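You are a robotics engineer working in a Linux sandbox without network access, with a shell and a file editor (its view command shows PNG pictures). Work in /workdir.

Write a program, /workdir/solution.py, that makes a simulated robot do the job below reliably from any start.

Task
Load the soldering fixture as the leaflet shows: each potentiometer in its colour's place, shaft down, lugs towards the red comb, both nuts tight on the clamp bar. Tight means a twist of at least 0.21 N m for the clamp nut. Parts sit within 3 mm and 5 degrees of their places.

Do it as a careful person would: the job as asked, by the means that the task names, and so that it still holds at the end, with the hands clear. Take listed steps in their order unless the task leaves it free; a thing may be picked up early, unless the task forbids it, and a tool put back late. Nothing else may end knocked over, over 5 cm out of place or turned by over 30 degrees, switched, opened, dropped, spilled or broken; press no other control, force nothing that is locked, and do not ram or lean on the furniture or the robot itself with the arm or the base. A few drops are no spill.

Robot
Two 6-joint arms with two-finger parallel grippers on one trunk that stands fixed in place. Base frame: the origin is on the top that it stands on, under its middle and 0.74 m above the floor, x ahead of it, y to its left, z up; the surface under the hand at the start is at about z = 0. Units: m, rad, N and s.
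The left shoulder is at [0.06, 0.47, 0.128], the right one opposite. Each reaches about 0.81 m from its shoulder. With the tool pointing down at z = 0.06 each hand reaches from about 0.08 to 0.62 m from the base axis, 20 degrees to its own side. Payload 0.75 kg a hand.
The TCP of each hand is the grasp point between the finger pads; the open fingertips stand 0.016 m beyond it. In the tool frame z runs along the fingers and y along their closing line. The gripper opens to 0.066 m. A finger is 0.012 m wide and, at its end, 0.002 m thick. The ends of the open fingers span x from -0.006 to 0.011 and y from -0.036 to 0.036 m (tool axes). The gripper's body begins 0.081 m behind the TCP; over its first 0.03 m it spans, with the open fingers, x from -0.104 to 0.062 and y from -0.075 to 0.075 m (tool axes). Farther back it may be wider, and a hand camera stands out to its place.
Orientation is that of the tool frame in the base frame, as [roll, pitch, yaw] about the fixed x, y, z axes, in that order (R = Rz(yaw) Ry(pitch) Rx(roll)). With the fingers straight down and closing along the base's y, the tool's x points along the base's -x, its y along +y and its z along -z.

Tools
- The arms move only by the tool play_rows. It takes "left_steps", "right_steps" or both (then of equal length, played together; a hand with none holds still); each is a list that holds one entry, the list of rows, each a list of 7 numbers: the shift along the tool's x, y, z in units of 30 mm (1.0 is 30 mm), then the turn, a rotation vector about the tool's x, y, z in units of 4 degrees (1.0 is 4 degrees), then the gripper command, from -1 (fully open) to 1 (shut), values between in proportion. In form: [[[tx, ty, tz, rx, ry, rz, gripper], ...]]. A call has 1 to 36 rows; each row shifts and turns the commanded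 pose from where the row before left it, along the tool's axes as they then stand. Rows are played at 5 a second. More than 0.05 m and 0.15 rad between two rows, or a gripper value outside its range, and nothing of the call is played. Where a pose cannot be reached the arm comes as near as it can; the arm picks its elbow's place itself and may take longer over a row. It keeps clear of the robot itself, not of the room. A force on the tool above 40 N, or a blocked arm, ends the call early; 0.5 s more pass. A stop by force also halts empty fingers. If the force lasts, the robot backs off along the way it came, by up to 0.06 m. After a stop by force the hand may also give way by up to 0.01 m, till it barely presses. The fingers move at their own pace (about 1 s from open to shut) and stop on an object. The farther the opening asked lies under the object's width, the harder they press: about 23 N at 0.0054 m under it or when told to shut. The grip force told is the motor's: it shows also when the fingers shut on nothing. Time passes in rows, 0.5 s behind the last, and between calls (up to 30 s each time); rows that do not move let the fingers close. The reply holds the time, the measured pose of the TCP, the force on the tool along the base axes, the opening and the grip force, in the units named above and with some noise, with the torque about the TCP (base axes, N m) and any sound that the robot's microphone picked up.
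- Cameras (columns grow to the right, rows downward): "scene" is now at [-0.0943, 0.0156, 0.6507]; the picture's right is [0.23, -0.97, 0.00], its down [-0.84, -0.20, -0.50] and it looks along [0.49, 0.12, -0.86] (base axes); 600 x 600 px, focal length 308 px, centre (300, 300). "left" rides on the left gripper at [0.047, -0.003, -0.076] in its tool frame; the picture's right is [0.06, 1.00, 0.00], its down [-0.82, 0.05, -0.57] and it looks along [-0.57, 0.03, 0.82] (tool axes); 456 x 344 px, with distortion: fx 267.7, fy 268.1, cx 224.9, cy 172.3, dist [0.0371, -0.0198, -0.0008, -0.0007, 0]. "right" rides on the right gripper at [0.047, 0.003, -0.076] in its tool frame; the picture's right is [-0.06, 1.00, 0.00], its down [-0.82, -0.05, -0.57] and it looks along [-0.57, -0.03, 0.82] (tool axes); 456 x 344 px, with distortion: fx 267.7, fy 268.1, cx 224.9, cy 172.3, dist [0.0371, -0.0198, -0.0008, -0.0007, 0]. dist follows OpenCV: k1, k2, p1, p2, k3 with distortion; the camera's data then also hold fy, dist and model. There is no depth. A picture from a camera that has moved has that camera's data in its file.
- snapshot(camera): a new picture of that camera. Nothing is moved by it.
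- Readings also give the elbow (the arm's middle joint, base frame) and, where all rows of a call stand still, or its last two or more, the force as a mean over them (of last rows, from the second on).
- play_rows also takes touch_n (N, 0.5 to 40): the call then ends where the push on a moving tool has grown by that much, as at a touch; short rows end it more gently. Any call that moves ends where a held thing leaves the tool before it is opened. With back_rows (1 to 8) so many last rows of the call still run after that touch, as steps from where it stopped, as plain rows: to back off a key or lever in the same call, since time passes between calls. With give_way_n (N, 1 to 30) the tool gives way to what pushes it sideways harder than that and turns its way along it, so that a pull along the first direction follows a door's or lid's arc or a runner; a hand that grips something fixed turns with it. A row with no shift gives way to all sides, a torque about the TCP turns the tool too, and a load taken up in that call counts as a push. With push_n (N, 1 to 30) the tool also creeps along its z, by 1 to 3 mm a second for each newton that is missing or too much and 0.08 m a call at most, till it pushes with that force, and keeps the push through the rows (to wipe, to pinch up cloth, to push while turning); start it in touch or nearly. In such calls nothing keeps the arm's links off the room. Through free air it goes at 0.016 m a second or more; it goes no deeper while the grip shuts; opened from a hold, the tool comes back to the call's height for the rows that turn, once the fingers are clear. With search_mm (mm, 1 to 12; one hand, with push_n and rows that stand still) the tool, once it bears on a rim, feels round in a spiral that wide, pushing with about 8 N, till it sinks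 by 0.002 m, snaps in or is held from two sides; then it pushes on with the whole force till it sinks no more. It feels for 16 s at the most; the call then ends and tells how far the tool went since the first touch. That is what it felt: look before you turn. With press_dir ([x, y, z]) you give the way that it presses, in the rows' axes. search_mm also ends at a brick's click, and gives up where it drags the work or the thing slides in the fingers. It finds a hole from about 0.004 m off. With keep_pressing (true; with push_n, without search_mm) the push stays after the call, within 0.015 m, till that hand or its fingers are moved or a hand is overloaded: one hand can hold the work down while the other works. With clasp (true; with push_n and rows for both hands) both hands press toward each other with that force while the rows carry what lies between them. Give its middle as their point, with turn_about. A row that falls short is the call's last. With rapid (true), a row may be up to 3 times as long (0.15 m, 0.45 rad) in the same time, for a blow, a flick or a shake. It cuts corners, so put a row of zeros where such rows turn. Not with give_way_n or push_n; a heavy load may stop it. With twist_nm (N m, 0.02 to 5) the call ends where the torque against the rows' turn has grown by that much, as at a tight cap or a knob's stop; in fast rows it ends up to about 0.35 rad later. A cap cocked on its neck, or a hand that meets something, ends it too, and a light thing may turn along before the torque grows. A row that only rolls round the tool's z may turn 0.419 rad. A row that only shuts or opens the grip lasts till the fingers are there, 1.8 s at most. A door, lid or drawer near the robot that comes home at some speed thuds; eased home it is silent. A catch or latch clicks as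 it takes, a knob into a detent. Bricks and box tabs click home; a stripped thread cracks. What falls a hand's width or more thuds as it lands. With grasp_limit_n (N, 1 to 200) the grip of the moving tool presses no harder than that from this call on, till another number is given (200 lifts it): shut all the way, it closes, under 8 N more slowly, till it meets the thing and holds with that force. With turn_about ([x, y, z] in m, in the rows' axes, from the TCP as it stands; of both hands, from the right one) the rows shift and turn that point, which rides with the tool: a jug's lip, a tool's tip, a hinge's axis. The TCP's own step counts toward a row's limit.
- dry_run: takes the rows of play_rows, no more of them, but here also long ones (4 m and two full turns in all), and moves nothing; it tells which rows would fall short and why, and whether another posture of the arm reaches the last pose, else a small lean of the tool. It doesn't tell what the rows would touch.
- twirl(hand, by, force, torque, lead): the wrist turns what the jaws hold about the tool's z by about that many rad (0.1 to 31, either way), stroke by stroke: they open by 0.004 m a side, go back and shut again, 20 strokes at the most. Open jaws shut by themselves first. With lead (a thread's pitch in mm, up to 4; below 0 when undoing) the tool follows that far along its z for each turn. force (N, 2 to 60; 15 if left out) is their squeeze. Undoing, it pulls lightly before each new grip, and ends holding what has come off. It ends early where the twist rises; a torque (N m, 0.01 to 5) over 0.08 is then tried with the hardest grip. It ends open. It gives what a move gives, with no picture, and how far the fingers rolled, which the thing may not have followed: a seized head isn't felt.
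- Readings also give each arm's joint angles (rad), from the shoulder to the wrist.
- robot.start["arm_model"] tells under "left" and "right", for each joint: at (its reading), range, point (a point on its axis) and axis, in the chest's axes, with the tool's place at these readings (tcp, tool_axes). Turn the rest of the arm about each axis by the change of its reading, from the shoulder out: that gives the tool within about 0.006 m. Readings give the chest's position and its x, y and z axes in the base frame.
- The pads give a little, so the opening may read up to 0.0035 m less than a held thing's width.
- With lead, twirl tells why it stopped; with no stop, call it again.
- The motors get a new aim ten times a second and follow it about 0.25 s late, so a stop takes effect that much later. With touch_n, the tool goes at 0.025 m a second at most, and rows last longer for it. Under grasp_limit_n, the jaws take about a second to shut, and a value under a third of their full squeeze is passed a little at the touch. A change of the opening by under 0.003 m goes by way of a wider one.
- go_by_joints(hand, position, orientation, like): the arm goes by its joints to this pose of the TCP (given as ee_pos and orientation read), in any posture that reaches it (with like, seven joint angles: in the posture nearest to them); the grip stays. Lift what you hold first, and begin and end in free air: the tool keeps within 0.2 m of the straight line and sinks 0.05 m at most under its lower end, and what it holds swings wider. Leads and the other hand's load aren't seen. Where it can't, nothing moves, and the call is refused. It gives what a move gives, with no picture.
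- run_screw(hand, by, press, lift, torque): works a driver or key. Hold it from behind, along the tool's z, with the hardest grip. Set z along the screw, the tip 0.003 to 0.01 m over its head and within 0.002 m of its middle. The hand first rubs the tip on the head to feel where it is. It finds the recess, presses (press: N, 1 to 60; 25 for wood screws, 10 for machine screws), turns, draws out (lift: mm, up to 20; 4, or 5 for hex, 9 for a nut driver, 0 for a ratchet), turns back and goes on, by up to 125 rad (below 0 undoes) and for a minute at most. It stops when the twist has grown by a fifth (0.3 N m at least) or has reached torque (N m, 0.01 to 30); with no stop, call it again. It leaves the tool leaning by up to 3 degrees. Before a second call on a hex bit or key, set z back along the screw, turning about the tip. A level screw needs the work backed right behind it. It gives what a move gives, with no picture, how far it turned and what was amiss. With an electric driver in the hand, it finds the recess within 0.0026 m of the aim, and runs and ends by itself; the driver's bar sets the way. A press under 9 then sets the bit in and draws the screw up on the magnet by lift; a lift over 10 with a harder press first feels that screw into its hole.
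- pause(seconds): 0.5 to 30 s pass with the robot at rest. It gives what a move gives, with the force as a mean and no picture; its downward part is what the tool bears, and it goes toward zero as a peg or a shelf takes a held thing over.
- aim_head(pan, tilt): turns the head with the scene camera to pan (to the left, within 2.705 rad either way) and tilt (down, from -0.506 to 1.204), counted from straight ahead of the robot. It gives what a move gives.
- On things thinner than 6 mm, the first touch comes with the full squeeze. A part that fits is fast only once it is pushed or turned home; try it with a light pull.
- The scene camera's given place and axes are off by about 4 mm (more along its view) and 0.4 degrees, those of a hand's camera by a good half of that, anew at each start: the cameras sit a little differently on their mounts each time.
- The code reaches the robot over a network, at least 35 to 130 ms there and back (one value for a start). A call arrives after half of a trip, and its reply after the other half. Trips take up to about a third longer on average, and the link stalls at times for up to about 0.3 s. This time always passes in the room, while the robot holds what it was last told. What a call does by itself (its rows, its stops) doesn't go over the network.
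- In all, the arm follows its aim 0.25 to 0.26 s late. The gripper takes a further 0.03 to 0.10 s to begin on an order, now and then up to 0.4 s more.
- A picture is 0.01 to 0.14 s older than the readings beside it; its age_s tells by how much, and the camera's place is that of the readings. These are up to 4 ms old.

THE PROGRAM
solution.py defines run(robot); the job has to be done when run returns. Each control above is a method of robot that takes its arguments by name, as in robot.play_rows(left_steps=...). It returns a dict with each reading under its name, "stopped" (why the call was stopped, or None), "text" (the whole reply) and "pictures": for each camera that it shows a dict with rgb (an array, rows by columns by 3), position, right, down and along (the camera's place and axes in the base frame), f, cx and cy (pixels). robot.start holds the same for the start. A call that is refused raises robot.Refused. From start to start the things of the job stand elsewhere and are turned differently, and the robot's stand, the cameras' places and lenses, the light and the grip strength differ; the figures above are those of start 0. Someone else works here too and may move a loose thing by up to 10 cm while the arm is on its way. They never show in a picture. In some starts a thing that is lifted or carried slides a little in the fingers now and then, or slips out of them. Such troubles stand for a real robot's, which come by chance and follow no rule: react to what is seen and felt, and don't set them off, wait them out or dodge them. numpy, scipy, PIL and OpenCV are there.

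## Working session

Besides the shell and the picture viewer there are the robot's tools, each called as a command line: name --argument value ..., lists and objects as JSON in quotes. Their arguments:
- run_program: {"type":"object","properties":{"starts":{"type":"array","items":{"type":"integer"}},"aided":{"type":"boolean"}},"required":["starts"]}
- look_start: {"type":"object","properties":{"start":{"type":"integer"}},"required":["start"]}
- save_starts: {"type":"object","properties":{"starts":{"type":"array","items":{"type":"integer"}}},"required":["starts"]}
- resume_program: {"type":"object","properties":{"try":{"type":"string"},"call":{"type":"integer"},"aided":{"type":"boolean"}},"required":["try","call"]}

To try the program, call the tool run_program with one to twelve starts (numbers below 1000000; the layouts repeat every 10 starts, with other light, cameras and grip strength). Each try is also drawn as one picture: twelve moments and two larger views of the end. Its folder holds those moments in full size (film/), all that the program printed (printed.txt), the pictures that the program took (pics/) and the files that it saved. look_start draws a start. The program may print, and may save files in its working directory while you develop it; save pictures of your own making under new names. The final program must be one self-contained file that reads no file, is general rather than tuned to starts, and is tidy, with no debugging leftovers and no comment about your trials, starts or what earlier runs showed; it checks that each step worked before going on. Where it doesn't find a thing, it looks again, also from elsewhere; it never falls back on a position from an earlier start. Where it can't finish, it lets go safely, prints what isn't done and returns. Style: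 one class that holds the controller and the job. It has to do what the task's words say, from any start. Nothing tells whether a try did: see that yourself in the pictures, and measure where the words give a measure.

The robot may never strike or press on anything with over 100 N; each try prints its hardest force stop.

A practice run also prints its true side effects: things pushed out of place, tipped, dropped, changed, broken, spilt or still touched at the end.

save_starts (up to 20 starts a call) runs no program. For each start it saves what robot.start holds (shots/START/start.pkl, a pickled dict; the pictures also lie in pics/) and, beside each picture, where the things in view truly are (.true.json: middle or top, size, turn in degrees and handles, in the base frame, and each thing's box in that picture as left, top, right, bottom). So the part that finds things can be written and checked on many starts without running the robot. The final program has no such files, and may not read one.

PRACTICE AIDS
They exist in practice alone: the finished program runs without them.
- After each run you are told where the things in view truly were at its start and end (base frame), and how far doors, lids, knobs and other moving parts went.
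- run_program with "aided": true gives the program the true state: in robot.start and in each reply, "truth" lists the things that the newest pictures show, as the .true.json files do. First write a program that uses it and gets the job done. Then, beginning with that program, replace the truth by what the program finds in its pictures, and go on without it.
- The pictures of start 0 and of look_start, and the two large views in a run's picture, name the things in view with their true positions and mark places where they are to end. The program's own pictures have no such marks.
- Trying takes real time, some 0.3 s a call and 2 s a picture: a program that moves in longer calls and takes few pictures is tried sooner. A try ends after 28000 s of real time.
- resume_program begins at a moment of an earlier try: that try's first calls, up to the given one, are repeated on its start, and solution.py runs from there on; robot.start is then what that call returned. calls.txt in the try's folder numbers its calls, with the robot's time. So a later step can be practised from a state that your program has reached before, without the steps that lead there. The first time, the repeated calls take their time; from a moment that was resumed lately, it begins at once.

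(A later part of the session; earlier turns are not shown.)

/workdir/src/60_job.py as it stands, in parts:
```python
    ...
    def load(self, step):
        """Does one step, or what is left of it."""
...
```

```bash
cd /workdir && for r in 027 028; do echo == $r; grep -E "FINE|TRUTH|!!|Error" runs/${r}_start31/out.txt | sed -E 's#/[0-9]{2}\.[0-9]##g; s/ 0\././g' | cut -c1-330; done
```

```text
== 027
[466 754s] TRUTH run down {('clamp nut', (0.375,.018,.008), -26.0, 0, (0.0,.015)), ('clamp bar', (0.225, -0.207,.007), -19.0, 0, (0.0,.014)), ('clamp nut', (0.298,.322,.069), -23.0, 0, (0.061,.076))}
[495 784s] FINE the left nut.02.06.05.03.06.00.06.01.04 -0.01.02.06 -0.02.02.01.06.05.04.03.05.04.03
[498 785s] TRUTH stroke {('clamp nut', (0.375,.018,.008), -26.0, 0, (0.0,.015)), ('clamp bar', (0.225, -0.207,.007), -19.0, 0, (0.0,.014)), ('clamp nut', (0.298,.322,.068), 61.0, 0, (0.06,.075))}
[521 808s] FINE the left nut.01.01.04.05.05.05.07.05.05.04.04.06.02.12.27.15.31.46
[524 810s] TRUTH stroke {('clamp nut', (0.298,.322,.067), -136.0, 0, (0.06,.075)), ('clamp nut', (0.375,.018,.008), -26.0, 0, (0.0,.015)), ('clamp bar', (0.225, -0.207,.007), -19.0, 0, (0.0,.014))}
== 028
[585 0s] TRUTH begin {('clamp nut', (0.298,.038,.068), -127.0, 0, (0.061,.076)), ('clamp nut', (0.298,.322,.069), -22.0, 0, (0.061,.076)), ('clamp bar', (0.298,.18,.053), -90.0, 0, (0.046,.06))}
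[619 1008s] TRUTH undone {('clamp nut', (0.298,.038,.068), -127.0, 0, (0.061,.076)), ('clamp nut', (0.298,.322,.072), 37.0, 0, (0.064,.079)), ('clamp bar', (0.298,.18,.053), -90.0, 0, (0.046,.06))}
[648 1046s] FINE the right nut.00.05.06.06.05.04.06.04.05.04.02.08.03.02.03.05.04.02.06.04.05.05
[651 1046s] TRUTH stroke {('clamp nut', (0.298,.038,.068), -43.0, 0, (0.06,.075)), ('clamp nut', (0.298,.322,.072), 37.0, 0, (0.064,.079)), ('clamp bar', (0.298,.18,.053), -90.0, 0, (0.046,.06))}
[680 1074s] FINE the right nut -0.01.02.02.03.04.02.02.04.02.03.07.04.05.03.04.06.05.06.16.20.31.40
[683 1075s] TRUTH stroke {('clamp nut', (0.298,.322,.072), 37.0, 0, (0.064,.079)), ('clamp bar', (0.298,.18,.055), -90.0, 1, (0.045,.065)), ('clamp nut', (0.298,.038,.067), 50.0, 0, (0.059,.075))}
[688 1084s] FINE the right nut.48
[691 1085s] TRUTH stroke {('clamp nut', (0.298,.322,.072), 37.0, 0, (0.064,.079)), ('clamp nut', (0.298,.038,.067), 46.0, 0, (0.059,.075)), ('clamp bar', (0.298,.18,.055), -90.0, 1, (0.045,.065))}
[721 1119s] FINE the left nut.09.12.14.11.12.15.10.11.13.09.10.11.11.10.09.11.10.15.16.12.13.13
[724 1120s] TRUTH stroke {('clamp nut', (0.298,.038,.067), 46.0, 0, (0.059,.075)), ('clamp bar', (0.299,.18,.055), -90.0, 1, (0.045,.064)), ('clamp nut', (0.298,.322,.071), 121.0, 0, (0.064,.079))}
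[751 1147s] FINE the left nut.16.16.13.17.15.17.16.16.20.15.17.19.12.14.14.12.15.18.14.21.23.21
[754 1148s] TRUTH stroke {('clamp nut', (0.298,.322,.07), -149.0, 0, (0.063,.078)), ('clamp bar', (0.299,.18,.054), -90.0, 1, (0.045,.063)), ('clamp nut', (0.298,.038,.067), 46.0, 0, (0.059,.075))}
[782 1176s] FINE the left nut.19.17.21.19.16.19.23.20.20.20.19.17.19.21.17.18.22.26.16.23.19.23
[785 1178s] TRUTH stroke {('clamp nut', (0.298,.038,.067), 46.0, 0, (0.059,.075)), ('clamp bar', (0.299,.18,.054), -90.0, 1, (0.046,.062)), ('clamp nut', (0.298,.322,.07), -59.0, 0, (0.062,.077))}
[812 1203s] FINE the left nut.23.14.13.12.11.20.14.16.13.16.14.11.12.11.15.12.13.15.19.18.14.16
[815 1204s] TRUTH stroke {('clamp nut', (0.298,.038,.067), 46.0, 0, (0.06,.075)), ('clamp bar', (0.299,.18,.054), -90.0, 0, (0.046,.062)), ('clamp nut', (0.298,.322,.069), 30.0, 0, (0.061,.076))}
[842 1230s] FINE the left nut.18.18.17.14.19.18.17.17.17.18.20.18.15.19.18.20.18.21.22.21.24.23
[845 1232s] TRUTH stroke {('clamp nut', (0.298,.038,.067), 46.0, 0, (0.06,.075)), ('clamp nut', (0.298,.322,.068), 120.0, 0, (0.061,.076)), ('clamp bar', (0.299,.18,.053), -90.0, 0, (0.046,.061))}
[873 1260s] FINE the left nut.26.21.22.26.21.22.24.22.25.22.26.22.21.26.23.25.22.30.29.27.36.49
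[876 1261s] TRUTH stroke {('clamp nut', (0.298,.038,.067), 46.0, 0, (0.06,.075)), ('clamp bar', (0.299,.18,.053), -90.0, 0, (0.046,.06)), ('clamp nut', (0.298,.322,.067), -135.0, 0, (0.06,.075))}
   !! play_rows ['t: 1275.6', 'stops so far: 1, the hardest at 43 N', 'stopped in row 1 (left hand): the force on the tool passed its limit at 43 N (the readings are from after the stop); the commanded pose is now the measured one']
    raise RuntimeError(f"the {hand} arm stopped: {reply['stopped']}")
RuntimeError: the left arm stopped: stopped in row 1 (left hand): the force on the tool passed its limit at 43 N (the readings are from after the stop); the commanded pose is now the measured one
```

```bash
cd /workdir && tail -12 runs/028_start31/out.txt | cut -c1-200 | head -5; grep -B8 '!!' runs/028_start31/out.txt | cut -c1-200
cat > turns.py <<'E'
import sys,pickle,numpy as np,glob
for run in sys.argv[1:]:
    start,log=pickle.load(open(f'runs/{run}/log.pkl','rb'));prev=None;tot={};first={}
    for n,k,r in log:
        if 'left_joint angles' not in r: continue
        q=-r['left_joint angles'][6];p=np.array(r['left_ee_pos']);o=r['left_opening']
        if prev is not None and n=='play_rows' and 'left_steps' in k:
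            rows=np.array(k['left_steps'][0])
            if np.all(rows[:,6]>0.99) and .022<o<.031 and np.abs(rows[:,:3]).max()<1e-3 and np.abs(rows[:,5]).max()>0.5 and p[2]<0.11:
                side='L' if p[1]>0.15 else 'R';tot.setdefault(side,[]).append((q-prev,r['left_wrist_torque'][2],o))
        prev=q
    out=run
    for s,v in sorted(tot.items()):
        v=np.array(v);c=np.cumsum(v[:,0]);out+=f'  {s}: first {v[0,0]:.2f} total {c[-1]:.2f} at>.25 {c[np.argmax((v[:,1]>.25)&(abs(v[:,0])<1))]:.2f}'
    print(out)
E
python turns.py $(cd runs; ls -d 026_* 025_start2[245689] 025_start30 027*)
```

```text
    L.visit_nut(left);fine(L,left,10,.6)
                      ~~~~^^^^^^^^^^^^^^
  File "solution.py", line 2151, in fine
    L.roll('left',angle);seen.append('%.2f/%.1f'%(arm.twist,arm.opening*1e3))
    ~~~~~~^^^^^^^^^^^^^^
[873 1260s] FINE the left nut 0.26/26.9 0.21/26.9 0.22/26.9 0.26/26.9 0.21/26.9 0.22/26.9 0.24/26.9 0.22/26.9 0.25/26.9 0.22/26.9 0.26/26.9 0.22/26.9 0.21/26.9 0.26/26.9 0.23/26.9 0.25/26.9 0.22/26.9 
[874 1261s]   grip left 0.0404 0.0403 0.2
[876 1261s] TRUTH stroke {('clamp nut', (0.298, 0.038, 0.067), 46.0, 0, (0.06, 0.075)), ('clamp bar', (0.299, 0.18, 0.053), -90.0, 0, (0.046, 0.06)), ('clamp nut', (0.298, 0.322, 0.067), -135.0, 0, (0
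[877 1262s]   glide l 1  dq [ 0.56  6.62  1.17  2.27 -0.81 -0.85] miss mm [-0.14  0.73 -2.17] F [1.0, -0.3, -2.5]
[879 1267s]   glide l 4  dq [-2.16 -3.88  0.27  1.66  0.68  3.87] miss mm [-0.22 -0.24  1.03] F [-0.3, -0.4, 2.0]
[880 1268s]   glide l 1  dq [-1.09 -6.24  4.14  0.07 -4.57 -2.03] miss mm [-0.37 -0.11  0.69] F [0.0, -0.5, 2.4]
[880 1268s]  settled 0.03 0.38 -0.72 0.24 0.13 -0.00
[881 1269s]   grip left 0 0.0278 22.8
   !! play_rows ['t: 1275.6', 'stops so far: 1, the hardest at 43 N', 'stopped in row 1 (left hand): the force on the tool passed its limit at 43 N (the readings are from after the stop); the commande
025_start22  L: first 4.78 total 35.13 at>.25 31.64  R: first 5.23 total 40.67 at>.25 38.86
025_start24  L: first 4.65 total 34.36 at>.25 33.04  R: first 5.08 total 41.46 at>.25 40.64
025_start25  L: first 4.65 total 38.13 at>.25 38.13  R: first 5.11 total 38.31 at>.25 37.47
025_start26  L: first 4.66 total 35.85 at>.25 32.59  R: first 5.12 total 39.99 at>.25 39.42
025_start28  L: first 4.74 total 37.05 at>.25 33.79  R: first 5.16 total 40.94 at>.25 39.88
025_start29  L: first 4.66 total 35.87 at>.25 33.26  R: first 5.12 total 39.79 at>.25 39.40
025_start30  L: first 4.21 total 37.90 at>.25 37.90  R: first 5.16 total 38.30 at>.25 37.90
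026_start31  L: first 4.68 total 36.48 at>.25 33.44  R: first 5.20 total 39.86 at>.25 39.25
026_start32  L: first 4.79 total 34.42 at>.25 32.22  R: first 5.22 total 39.64 at>.25 38.81
026_start33  L: first 4.81 total 36.39 at>.25 32.47  R: first 5.22 total 40.28 at>.25 38.81
026_start34  L: first 4.67 total 35.81 at>.25 32.34  R: first 5.09 total 39.97 at>.25 39.14
026_start35  L: first 4.66 total 37.81 at>.25 37.81  R: first 5.11 total 38.06 at>.25 37.66
026_start36  L: first 4.67 total 35.84 at>.25 32.15  R: first 5.13 total 40.68 at>.25 40.29
026_start37  L: first 4.54 total 35.78 at>.25 32.74  R: first 5.03 total 39.86 at>.25 39.50
026_start38
026_start39  L: first 4.69 total 34.37 at>.25 32.62  R: first 5.12 total 40.00 at>.25 38.99
026_start40  L: first 4.75 total 38.06 at>.25 38.06  R: first 5.17 total 38.09 at>.25 37.49
027_start31  L: first 4.68 total 38.25 at>.25 37.60
```

```bash
cd /workdir && ls && wc -l src/* && cat src/50_handle.py
```

```text
a.txt
a10.py
a6.py
a7.py
a8.py
a9.py
an1.py
b.txt
build.py
built.py
cpl.py
d1.py
d2.py
d3.py
dbg.py
dev.py
drop.py
e1.py
e2.py
e3.py
e4.py
e5.py
e6.py
e7.py
e8.py
e_map.py
ed.py
fing.py
fing2.py
full.py
geo1.py
idt.py
kin.py
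m1.py
m10.py
m2.py
m3.py
m4.py
m5.py
m6.py
m7.py
m8.py
m9.py
mc.py
mc_a.txt
mc_b.txt
mcd.py
mock.py
mont.py
nutx.py
oor.py
ortho0.py
pics
replay.py
rp1.py
rp2.py
rp3.py
rp4.py
rp5.py
rp6.py
runs
sfm.py
sfm2.py
sfm3.py
shots
slips.py
sn.py
snap.py
solution.py
src
src_022
src_024
src_026
start0
story.py
t1.py
t10.py
t11.py
t12.py
t13.py
t14.py
t15.py
t16.py
t17.py
t18.py
t19.py
t2.py
t20.py
t21.py
t22.py
t23.py
t24.py
t25.py
t26.py
t27.py
t28.py
t29.py
t3.py
t30.py
t31.py
t32.py
t33.py
t34.py
t4.py
t5.py
t6.py
t7.py
t8.py
t9.py
tile.py
tile2.py
tile3.py
tmp
tmp.jpg
turns.py
   117 src/00_head.py
   194 src/10_shapes.py
   460 src/20_class.py
   253 src/25_find.py
   148 src/30_motion.py
   121 src/35_plan.py
   106 src/40_look.py
   436 src/50_handle.py
   207 src/60_job.py
  2042 total
    # ------------------------------------------------------------------ choosing how to move a part

    @staticmethod
    def other(hand):
        return "right" if hand == "left" else "left"

    def wide(self, name):
        """The opening with which the fingers pass a part's sides."""
        return (WIDTH[self.things[name].kind] + 11) * MM

    def strain(self, hand, tool, opening, room, rise=0.028):
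        """The cost of coming down to a tool pose with the fingers this far open; infinite if that cannot be done."""
        least, gaps = np.array([5, 1, 2] if len(self.setbacks) < 2 else [0, -2, 1]) * MM, np.inf
        if lean_of(tool) > 56 * DEG or abs(tool[2, 1]) > 0.6:
            return np.inf
        for height in (0, rise):
            q = self.reach(hand, shift(z=height) @ tool)
            if q is None or np.any((gaps := np.minimum(gaps, self.gaps(hand, q, room, opening))) <= least):
                return np.inf
        tight, stretched = np.maximum(1 - gaps / (0.018, 0.005, 0.003), 0) @ (4, 5, 2), max(0.9 - q[2], 0) * 5
        return (lean_of(tool) / 0.4) ** 2 + tight + stretched + 0.1 * abs(q[5]) + self.whim(tool)

    def holds(self, hand, name, pose, among, room, rise=0.028):
        """The cost of each grasp with which a hand can come down on a part at this pose."""
        ways = grasps(self.things[name].kind)
        costs = {k: self.strain(hand, pose @ ways[k].pose, self.wide(name), room, rise) + ways[k].cost for k in among}
        return {k: cost for k, cost in costs.items() if cost < np.inf}

    def pull(self, hand, name, room):
        """The shortest free way over the table that brings a part to where this arm can lift it, or None."""
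        pose, body = self.pose(name), self.shapes[self.things[name].kind]
        if name != "nest" or self.radius(hand, pose) < LIFTING_REACH:
            return np.zeros(3)
        least = min(distance(pose, body, room[1]) - MM, 0.012)
        for length, angle in product(np.arange(0.02, 0.21, 0.02), np.arange(0, 360, 15) * DEG):
            way = length * np.array([np.cos(angle), np.sin(angle), 0])
            if self.radius(hand, shift(*way) @ pose) < LIFTING_REACH - 0.01 and all(
                    distance(shift(*share * way) @ pose, body, room[1]) > least for share in np.arange(1, 0, -0.008 / length)):
                return way
        return None

    def takes(self, name, rooms):
        """For each hand the cost of each grasp that takes a part up; none for a hand that has farther to pull it."""
        among = range(len(grasps(self.things[name].kind)))
        found = {hand: self.holds(hand, name, self.pose(name), among, rooms[hand]) for hand in SIDE}
        ways = {hand: self.pull(hand, name, rooms[hand]) for hand in SIDE if found[hand]}
        lengths = {hand: np.linalg.norm(way) for hand, way in ways.items() if way is not None}
        return {hand: found[hand] if lengths.get(hand) == min(lengths.values(), default=0) else {} for hand in SIDE}

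    def elbow_room(self, skip, height):
        """A function that tells how far points on the table are from all that stands higher than this."""
        cell, corner, free = 4 * MM, np.array([-0.3, -0.6]), np.ones((320, 300), np.uint8)
        for pose, body in self.bodies([*SIDE, *skip]) + self.scenery():
            for corners in (apply(pose, box(*spans.T)) for spans in body.boxes):
                if corners[:, 2].min() < 0.05 and corners[:, 2].max() > height:
                    cv2.fillConvexPoly(free, cv2.convexHull(np.int32((corners[:, :2] - corner) / cell)), 0)
        gaps = cv2.distanceTransform(free, cv2.DIST_L2, 5).T * cell
        return lambda points: gaps[tuple(np.int32((points[..., :2] - corner) / cell).T)].T

    def spots(self, name, hand, skip=()):
        """Free poses on the table that this hand and the left one reach, the better ones first."""
        kind, room = self.things[name].kind, self.elbow_room([name, *skip], 0)
        places = np.array([(x, y, 0) for x, y in product(np.arange(0.05, 0.55, 0.012), np.arange(-0.25, 0.5, 0.012))])
        places = places[self.on_bench(places, 40)]
        radii = np.array([np.linalg.norm((places - self.arms[each].shoulder)[:, :2], axis=1) for each in ("left", hand)])
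        strain = np.maximum(np.abs(radii - 0.42) - 0.11, 0).sum(axis=0) / 0.03
        if kind not in BARS:
            strain += np.maximum(0.15 - self.elbow_room([name], 0.07)(places), 0) / 0.03
            strain += (hand == "left") * np.maximum(0.2 - places[:, 1], 0) / 0.06
        if kind == "nest":
            spare = np.minimum(LIFTING_REACH - radii[0], LOWERING_REACH - radii[1])
            strain = np.where(spare > 0, np.maximum(0.05 - spare, 0) / 0.015, np.inf)
        turns, options = [np.eye(4)], []
        if kind in COLOURS:
            toppling = [spin(x=-115 * DEG)] * int(self.pose(name)[2, 2] < -0.5)
            turns = [turn @ shift(*-BODY) for turn in pot_rests()[:-1] + toppling]
        rests = [shift(z=-self.lowest(kind, turn)) @ turn for turn in turns]
        for rest, yaw in product(rests, np.arange(0, 360, 10 if kind in BARS else 45) * DEG):
            outline = apply(spin(z=yaw) @ rest, self.shapes[kind].cloud[::5])
            gap = room(places[:, None] + outline).min(axis=1)
            cost = np.where(gap > 0.012, strain + np.maximum((0.03 if kind in BARS else 0.06) - gap, 0) / 0.01, np.inf)
            cost += self.random.random(len(cost))
            options += [(cost[k], shift(*places[k]) @ spin(z=yaw) @ rest) for k in np.argsort(cost)[:3] if cost[k] < np.inf]
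        return [pose for _, pose in sorted(options, key=lambda option: option[0])]

    def plan(self, name, step, skip=()):
        """The next move of a part, or None: hand, grasp, and its seat or a spot on the table from which it gets on."""
        kind = self.things[name].kind
        ways = grasps(kind)
        rooms = {hand: self.room(hand, [name, *SIDE, *skip]) for hand in SIDE}
        takes = self.takes(name, rooms)
        steep = [k for k, way in enumerate(ways) if lean_of(way.pose) < step.lean * DEG + 0.01 and not way.cornerwise]
        seats = [(2 * cost + self.awkwardness(step, seat @ ways[k].pose), k, seat) for seat in step.seats
                 for k, cost in self.holds("left", name, self.pose(step.base) @ seat, steep, rooms["left"], step.rise + 0.012).items()]
        direct = [(cost + takes["left"][k], k, seat) for cost, k, seat in seats if k in takes["left"]]
        if direct:
            _, k, seat = min(direct, key=lambda option: option[0])
            return SimpleNamespace(hand="left", grasp=ways[k], seat=seat, spot=None)
        stages = [{k: cost for cost, k, _ in sorted(seats, key=lambda option: -option[0])}]
        if kind in COLOURS:
            best = min((lean_of(ways[k].pose) for k in (*takes["left"], *takes["right"])), default=0)
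            stages += [{k: 0 for k, way in enumerate(ways) if lean_of(way.pose) < best - gain * DEG} for gain in (55, 15, -180)]
        return next(filter(None, (self.stopover(name, takes, wanted, rooms, skip) for wanted in stages if seats)), None)

    def blocker(self, name, step):
        """A loose part that leaves no way for this one, or None."""
        ends = np.array([self.pose(name), self.pose(step.base) @ step.seats[0]])[:, :3, 3]
        skip = sorted(set(self.loose(*WIDTH)) - {name}, key=lambda each: np.linalg.norm(ends - self.pose(each)[:3, 3], axis=1).min())
        if not self.plan(name, step, skip):
            return None
        return next((other for count, other in enumerate(skip, 1) if self.plan(name, step, skip[:count])), None)

    def stopover(self, name, takes, wanted, rooms, skip=()):
        """The best move of a part to a spot on the table, or None."""
        options = [option for hand in SIDE if takes[hand]
                   for option in islice(self.stopovers(name, hand, takes[hand], wanted, rooms, skip), 10)]
        if not options:
            return None
        _, hand, k, spot = min(options, key=lambda option: option[0])
        return SimpleNamespace(hand=hand, grasp=grasps(self.things[name].kind)[k], seat=None, spot=spot)

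    def stopovers(self, name, hand, takes, wanted, rooms, skip):
        """Spots where a hand can leave a part so that the left one gets a wanted grasp: cost, hand, grasp, spot."""
        ways = grasps(self.things[name].kind)
        for rank, spot in enumerate(self.spots(name, hand, skip)):
            onward = [k for k in wanted if lean_of(spot @ ways[k].pose) < 56 * DEG]
            if onward and (puts := self.holds(hand, name, spot, takes, rooms[hand])):
                if again := self.holds("left", name, spot, onward, rooms["left"]):
                    k = min(puts, key=lambda k: puts[k] + takes[k])
                    later = min(again[j] + wanted[j] for j in again) - 1.5 * np.log(len(again))
                    yield puts[k] + takes[k] + later + 0.03 * rank, hand, k, spot

    @staticmethod
    def awkwardness(step, tool):
        """The camera best looks to the left: the other hand watches a bar's right end, and a nut gets a whole stroke."""
        return 4 * (1 - tool[0, 0]) if step.kind == "nut" else 2.0 * (step.kind in BARS and tool[0, 0] < 0)

    # ------------------------------------------------------------------ taking and leaving a part

    def confirm(self, hand, name):
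        """Checks from just above that a part still lies where it was, and refines that."""
        kind = self.things[name].kind
        self.loosen(name, in_units([0.4, 0.4, 0.2, 0.2, 0.2, 0.3]))
        views = [self.view(camera) for camera in ([hand, "scene"] if kind in BARS else [hand])]
        if self.look(views, name).get(name, 0) < 0.62:
            self.things[name].examined = False
            raise RuntimeError(f"the {kind} part has been moved")

    def shut_on(self, hand, kind, cornerwise=False):
        self.grip(hand, 0)
        if not -4.5 < self.arms[hand].opening / MM - WIDTH[kind] < (7 if cornerwise else 1.5):
            raise RuntimeError(f"the fingers did not shut on the {kind} part")

    def pick(self, hand, name, grasp):
        """Takes a part and lifts it a little."""
        kind = self.things[name].kind
        self.park(self.other(hand))
        self.travel(hand, shift(z=0.028) @ self.pose(name) @ grasp.pose, self.wide(name))
        self.confirm(hand, name)
        key, pose = inverse(grasp.pose) @ grasp.pinch, self.pose(name)
        if (way := self.pull(hand, name, self.room(hand, [name]))) is None:
            raise RuntimeError(f"the {kind} part lies too far out")
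        if np.linalg.norm((pose @ grasp.pinch - self.tool(hand) @ key)[:2, 3]) > 2.5 * MM:
            self.line(hand, shift(z=0.024) @ pose @ grasp.pose)
        self.line(hand, shift(z=1 * MM) @ pose @ grasp.pose)
        if (self.tool(hand) @ key - pose @ grasp.pinch)[2, 3] > 5 * MM:
            raise RuntimeError(f"the fingers met something above the {kind} part")
        if self.settle(hand, key, pose @ grasp.pinch, [0.5, 0.35, 0.5, 0.7, 0.7, 0.7]) > 4.5 * MM:
            raise RuntimeError(f"the fingers did not get round the {kind} part")
        self.shut_on(hand, kind, grasp.cornerwise)
        pinch = inverse(self.tool(hand)) @ pose @ grasp.pinch
        squared = frame(pinch[:3, 3] * (1, 0, 1), (0, turn_of(pinch)[1], 0))
        self.put(name, kind, squared @ inverse(grasp.pinch), [0] * 6, hand)
        self.things[name].pinch = grasp.pinch
        self.loosen(name, in_units([0.7, 0.25, 0.5, 0.3, 0.8, 0.3]), grasp.pinch)
        if way.any():
            self.line(hand, shift(*way) @ self.tool(hand), 0.006, touching=True)
        threaded = kind not in COLOURS and self.on_fixture(name)
        self.line(hand, shift(z=max(0.028, threaded * ((STUD_TOP + 8) * MM - self.lowest(kind, pose)))) @ self.tool(hand))

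    def carrying(self, name, pose):
        """The tool pose at which a held part has this pose."""
        return pose @ inverse(self.local_pose(name))

    def check_load(self, name, cameras, swing=0.5):
        """Measures a held part, which may have slid or swung (degrees) in the fingers, and the things about it."""
        thing, views, held = self.things[name], [self.view(camera) for camera in cameras], self.local_pose(name)
        self.loosen(name, in_units([2 if thing.kind in BARS else 0.25, 0.05, 0.25, 0.05, swing, 0.05]), thing.pinch)
        match = self.look(views, name).get(name, 0)
        change = twist_of(inverse(held @ thing.pinch) @ self.local_pose(name) @ thing.pinch) / in_units([1.2] * 3 + [2.5] * 3)
        if match < 0.75 or (thing.kind in COLOURS and np.abs(change).max() > 1):
            before = self.belief()
            self.loosen(name, in_units([5, 0.3, 4, 0.5, 6, 0.5]), thing.pinch)
            if (wider := self.fit(views, [name], [name]).get(name, 0)) < match + (0.08 if match < 0.75 else -0.02):
                self.come_back(before)
            if max(match, wider) < self.MATCH:
                raise RuntimeError(f"the {thing.kind} part has shifted in the fingers")

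    def release(self, name, pose):
        """Lets go of a part that rests at this pose and lifts the hand off it."""
        hand, kind = self.things[name].hand, self.things[name].kind
        self.grip(hand, self.wide(name))
        self.put(name, kind, pose, [1.5, 1.5, 0.2, 0.2, 0.2, 1])
        self.line(hand, shift(z=0.028) @ self.tool(hand))

    def lower(self, name, pose):
        """Sets a held part down on what bears it at this pose. Returns how far above that it stays."""
        hand = self.things[name].hand
        for beyond in (1.2, 3, 5):
            self.line(hand, self.carrying(name, shift(z=-beyond * MM) @ pose), 0.005, touching=True)
            height = (self.pose(name) - pose)[2, 3]
            if height < 0.6 * MM or self.arms[hand].push > self.TOUCH:
                break
        return height

    def put_down(self, name, spot):
        """Sets a held part on the table."""
        hand, kind = self.things[name].hand, self.things[name].kind
        self.travel(hand, self.carrying(name, shift(z=0.03) @ spot))
        self.check_load(name, [hand, "scene"] if kind in BARS else [hand])
        self.line(hand, self.carrying(name, shift(z=5 * MM) @ spot))
        self.settle(hand, self.local_pose(name), shift(z=4 * MM) @ spot, [3, 3, 2, 0.7, 0.7, 0.7])
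        if self.lower(name, spot) > 4 * MM:
            raise RuntimeError(f"the {kind} part met something on its way down")
        self.release(name, shift(*(self.pose(name) - spot)[:2, 3]) @ spot)

    def move_aside(self, name):
        """Takes a loose part that is in the way to a free spot."""
        if name in self.unexamined():
            self.examine(name)
        rooms = {hand: self.room(hand, [name, *SIDE]) for hand in SIDE}
        any_way = dict.fromkeys(range(len(grasps(self.things[name].kind))), 0)
        if not (move := self.stopover(name, self.takes(name, rooms), any_way, rooms)):
            return self.grab(name)
        self.pick(move.hand, name, move.grasp)
        self.put_down(name, move.spot)

    def grab(self, name):
        """Sets aside a potentiometer that no exact grasp reaches, taken in any way that the fingers get round it."""
        kind, pose, options = self.things[name].kind, self.pose(name), []
        if kind not in COLOURS:
            raise RuntimeError(f"no hand can move the {kind} part")
        for hand, (middle, opening) in product(SIDE, ((BODY, 0.028), (BODY, 0.04), ((0, -0.005, 0.018), 0.05))):
            room, place = self.room(hand, SIDE), (*apply(pose, middle)[:2], apply(pose, BODY)[2] + 2.5 * MM)
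            for heading, lean, tilt in product(range(0, 360, 15), range(-50, 51, 10), range(-30, 31, 15)):
                tool = tool_down(place, heading * DEG, lean * DEG) @ spin(x=tilt * DEG) @ shift(-2.6 * MM, 0, -12.5 * MM)
                options.append((self.strain(hand, tool, opening, room) + 100 * opening + abs(tilt) / 10, hand, tool, opening))
        cost, hand, tool, opening = min(options, key=lambda option: option[0])
        if cost == np.inf:
            raise RuntimeError(f"no hand can get at a {kind} potentiometer")
        self.park(self.other(hand))
        self.travel(hand, shift(z=0.028) @ tool, opening)
        self.line(hand, tool, 0.008)
        self.settle(hand, np.eye(4), tool, [1, 1, 0.7, 2, 2, 2])
        self.grip(hand, 0)
        self.put(name, kind, inverse(self.tool(hand)) @ pose, [0] * 6, hand)
        self.recover()

    def set_aside(self, name):
        """Gets rid of a held part whose pose in the fingers is in doubt: feels it down onto a free spot, else where it is."""
        hand, kind = self.things[name].hand, self.things[name].kind
        self.lift(hand, max((0.1 if name in BARS else 0.078) - self.pose(name)[2, 3], 5 * MM))
        room, opening = self.room(hand), self.wide(name)

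        def clear(tool):
            joints = [self.reach(hand, shift(z=height) @ tool) for height in (0, 0.03)]
            return all(q is not None and np.all(self.gaps(hand, q, room, opening) > (0.01, 0.005, 0.001)) for q in joints)

        tools = sorted((self.carrying(name, spot) for spot in self.spots(name, hand)), key=lambda tool: lean_of(tool) > 45 * DEG)
        for tool in islice(filter(clear, tools), 3):
            with suppress(RuntimeError):
                self.travel(hand, shift(z=0.03) @ tool)
                break
        start = self.tool(hand)
        for depth in np.arange(0.004, self.lowest(kind, self.pose(name)) + 0.004, 0.004):
            if self.arms[hand].push < self.TOUCH:
                self.line(hand, shift(z=-depth) @ start, 0.005, touching=True)
        self.grip(hand, opening)
        self.forget(name)

    # ------------------------------------------------------------------ fitting a part

    def insert(self, name, step, seat):
        """Brings a held part over its pins or hole, dips it till it goes in and, but for a nut, lowers it to its seat."""
        cameras, tolerance = ["left"], [0.3, 0.3, 1.2, 0.7, 0.7, 0.7]

        def at(height, aside=(0, 0)):
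            return shift(*aside, step.rise + height * MM) @ self.pose(step.base) @ seat

        self.travel("left", self.carrying(name, at(14)))
        if step.kind in BARS:
            cameras, tolerance = ["left", "right", "scene"], [0.3, 0.3, 1.2, 0.6, 0.25, 0.12]
            end = apply(at(0), (STUD_X * MM * seat[0, 0], 0, 0))
            self.face("right", end, 0.17, range(30, 151, 15), (30, 20, 40, 50), [name, "plate", "nest", "comb"])
        self.check_load(name, cameras)
        for attempt in range(9):
            aside = attempt // 3 * 0.8 * MM * np.array([np.cos(2.4 * attempt), np.sin(2.4 * attempt)])
            self.line("left", self.carrying(name, at(5, aside)), 0.005)
            self.check_load(name, cameras, swing=2.5 if attempt else 0.5)
            self.settle("left", self.local_pose(name), at(2.5, aside), tolerance)
            dip = 4 if step.kind == "nut" else 6 if step.kind in BARS else 5
            self.line("left", self.carrying(name, at(-dip, aside)), 0.003, touching=True)
            if self.went_in(name, at(0), cameras) and (step.kind == "nut" or self.lower(name, self.pose(step.base) @ seat) < 6 * MM):
                return
            self.line("left", self.carrying(name, at(10)), 0.005, touching=True)
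        raise RuntimeError(f"{step.label} did not go in")

    def went_in(self, name, entry, cameras):
        """Whether a dipped part has entered: a nut its thread, a potentiometer its hole, a bar both its pins."""
        miss = (self.pose(name) - entry)[:3, 3] / MM
        if self.things[name].kind == "nut":
            return np.hypot(*miss[:2]) < 1.6 and self.catch_thread()
        if name in BARS and miss[2] < -2.6:
            self.check_load(name, cameras, swing=1.5)
            return apply(inverse(entry) @ self.pose(name), np.outer(ENDS, (STUD_X, 0, 0)) * MM)[:, 2].max() < -2.2 * MM
        return miss[2] < -2.6 and self.arms["left"].push < 1.2 * self.TOUCH

    def sits(self, name, step, seat):
        """Whether a part is on a step's seat, as far as is known."""
        error = twist_of(inverse(self.pose(step.base) @ seat) @ self.pose(name))
        return np.all(np.abs(error) < in_units([2, 2, 2.2, 4, 4, 4.3]))

    def note_seated(self, name, step, seat):
        """Notes a part as on a step's seat, within the play that it has there."""
        spread = [0.5, 0.5, 1, 1.5, 1.5, 2] if step.kind in COLOURS else [0.4, 0.4, 0.5, 0.5, 0.15, 0.2]
        self.put(name, step.kind, self.pose(step.base) @ seat, spread)
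        self.things[name].seated = self.things[name].examined = True
        step.part, step.seat = name, seat

    def unseat(self, step):
        """Notes that a step's part has to be looked at and loaded again."""
        self.things[step.part].seated = self.things[step.part].examined = step.done = False
        step.part = None

    def seat(self, name, step, seat):
        """Lets go of a part on its seat and checks how it sits."""
        self.release(name, self.pose(step.base) @ seat)
        self.note_seated(name, step, seat)
        if self.look([self.view("left")], name).get(name, 0) < self.MATCH or not self.sits(name, step, seat):
            self.unseat(step)
            raise RuntimeError(f"{step.label} does not sit right")

    # ------------------------------------------------------------------ the nuts

    def catch_thread(self):
        """Gives a nut that is pressed on its stud a first stroke, and tries it with a light pull."""
        before = self.arms["left"].aim[5]
        self.roll("left", self.STROKE / 2)
        pressed = self.tool("left")
        self.line("left", shift(z=4.5 * MM) @ pressed, 0.003, touching=True)
        caught = (self.tool("left") - pressed)[2, 3] < 2 * MM or self.arms["left"].push < -2.5 * self.TOUCH
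        if not caught:
            self.lift("left", 4 * MM)
            self.roll("left", before)
        return caught

    def note_nut(self, name, step, height):
        """Notes a nut as standing on its stud, this far above the clamp bar."""
        step.part, step.seat = name, step.seats[0]
        self.put(name, "nut", self.pose(step.base) @ step.seat @ shift(z=height), [0.4, 0.4, 1, 0.3, 0.3, 0.05])
        self.things[name].seated = True

    def start_nut(self, name, step):
        """Notes a nut as having had its first stroke."""
        step.turned = self.STROKE
        self.note_nut(name, step, step.rise - 0.002)

    def drop_nut(self, step):
        """Notes that a nut is not on its stud after all."""
        self.forget(step.part)
        step.part = None
        for each in self.todo:
            each.done &= each is not step and each.kind != "twist"

    def nut_height(self, step):
        return (inverse(self.pose(step.base) @ step.seat) @ self.pose(step.part))[2, 3]

    def round_nut(self, step, above=0.0, heading=None):
        """The tool pose with the fingers round a nut on its stud, by default rolled as they are."""
        x, y = -self.tool("left")[:2, 0]
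        centre = apply(self.pose(step.base) @ step.seat, (0, 0, self.nut_height(step) + 0.021 + above))
        return tool_down(centre, np.arctan2(y, x) if heading is None else heading)

    def visit_nut(self, step):
        """Brings the open fingers over a nut on its stud and checks that the camera sees it there."""
        self.park("right")
        self.travel("left", self.round_nut(step, 0.028, -90 * DEG), self.wide(step.part))
        self.note_nut(step.part, step, self.nut_height(step))
        if self.look([self.view("left")], step.part).get(step.part, 0) < self.MATCH:
            self.drop_nut(step)
            raise RuntimeError(f"{step.label} is not on its stud")

    def grip_nut(self, step):
        """Rolls the open fingers back for a stroke, well above the clamp bar, and shuts them on the nut."""
        self.line("left", self.round_nut(step, 0.006))
        self.roll("left", -self.STROKE / 2)
        self.line("left", self.round_nut(step, 0.001), 0.005)
        if self.settle("left", np.eye(4), self.round_nut(step), [0.7, 0.7, 1.2, 1, 1, 10]) > 4 * MM:
            raise RuntimeError(f"the fingers did not get round {step.label}")
        self.shut_on("left", "nut")

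    def run_down(self, step):
        """Spins a nut down, stroke by stroke, till it is a turn or two above the clamp bar."""
        while step.turned < 2 * np.pi * (step.rise - 0.0026) / PITCH:
            self.grip_nut(step)
            step.turned += self.STROKE
            self.roll("left", self.STROKE / 2)
            self.grip("left", self.wide(step.part))
            self.note_nut(step.part, step, self.nut_height(step) - PITCH * self.STROKE / (2 * np.pi))
        self.lift("left", 0.028)

    def feel_stroke(self):
        """Turns a gripped nut in small steps. True once the wrist feels it tight, or the fingers give way to it."""
        arm = self.arms["left"]
        narrowest = arm.opening
        for angle in np.arange(arm.aim[5] + 0.22, self.STROKE / 2, 0.22):
            self.roll("left", angle)
            narrowest = min(narrowest, arm.opening)
            if arm.twist > (self.TORQUE if arm.opening > narrowest + 0.2 * MM else 1.45 * self.TORQUE):
                return True
            if narrowest < (WIDTH["nut"] - 3.6) * MM:
                break
        return False

    def tighten(self, step):
        """Turns a nut that has been run down till it is tight on the clamp bar."""
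        self.visit_nut(step)
        self.note_nut(step.part, step, 0)
        for _ in range(7):
            self.grip_nut(step)
            tight = self.feel_stroke()
            self.grip("left", self.wide(step.part))
            if tight:
                return self.lift("left", 0.028)
        raise RuntimeError(f"{step.label} does not get tight")
```

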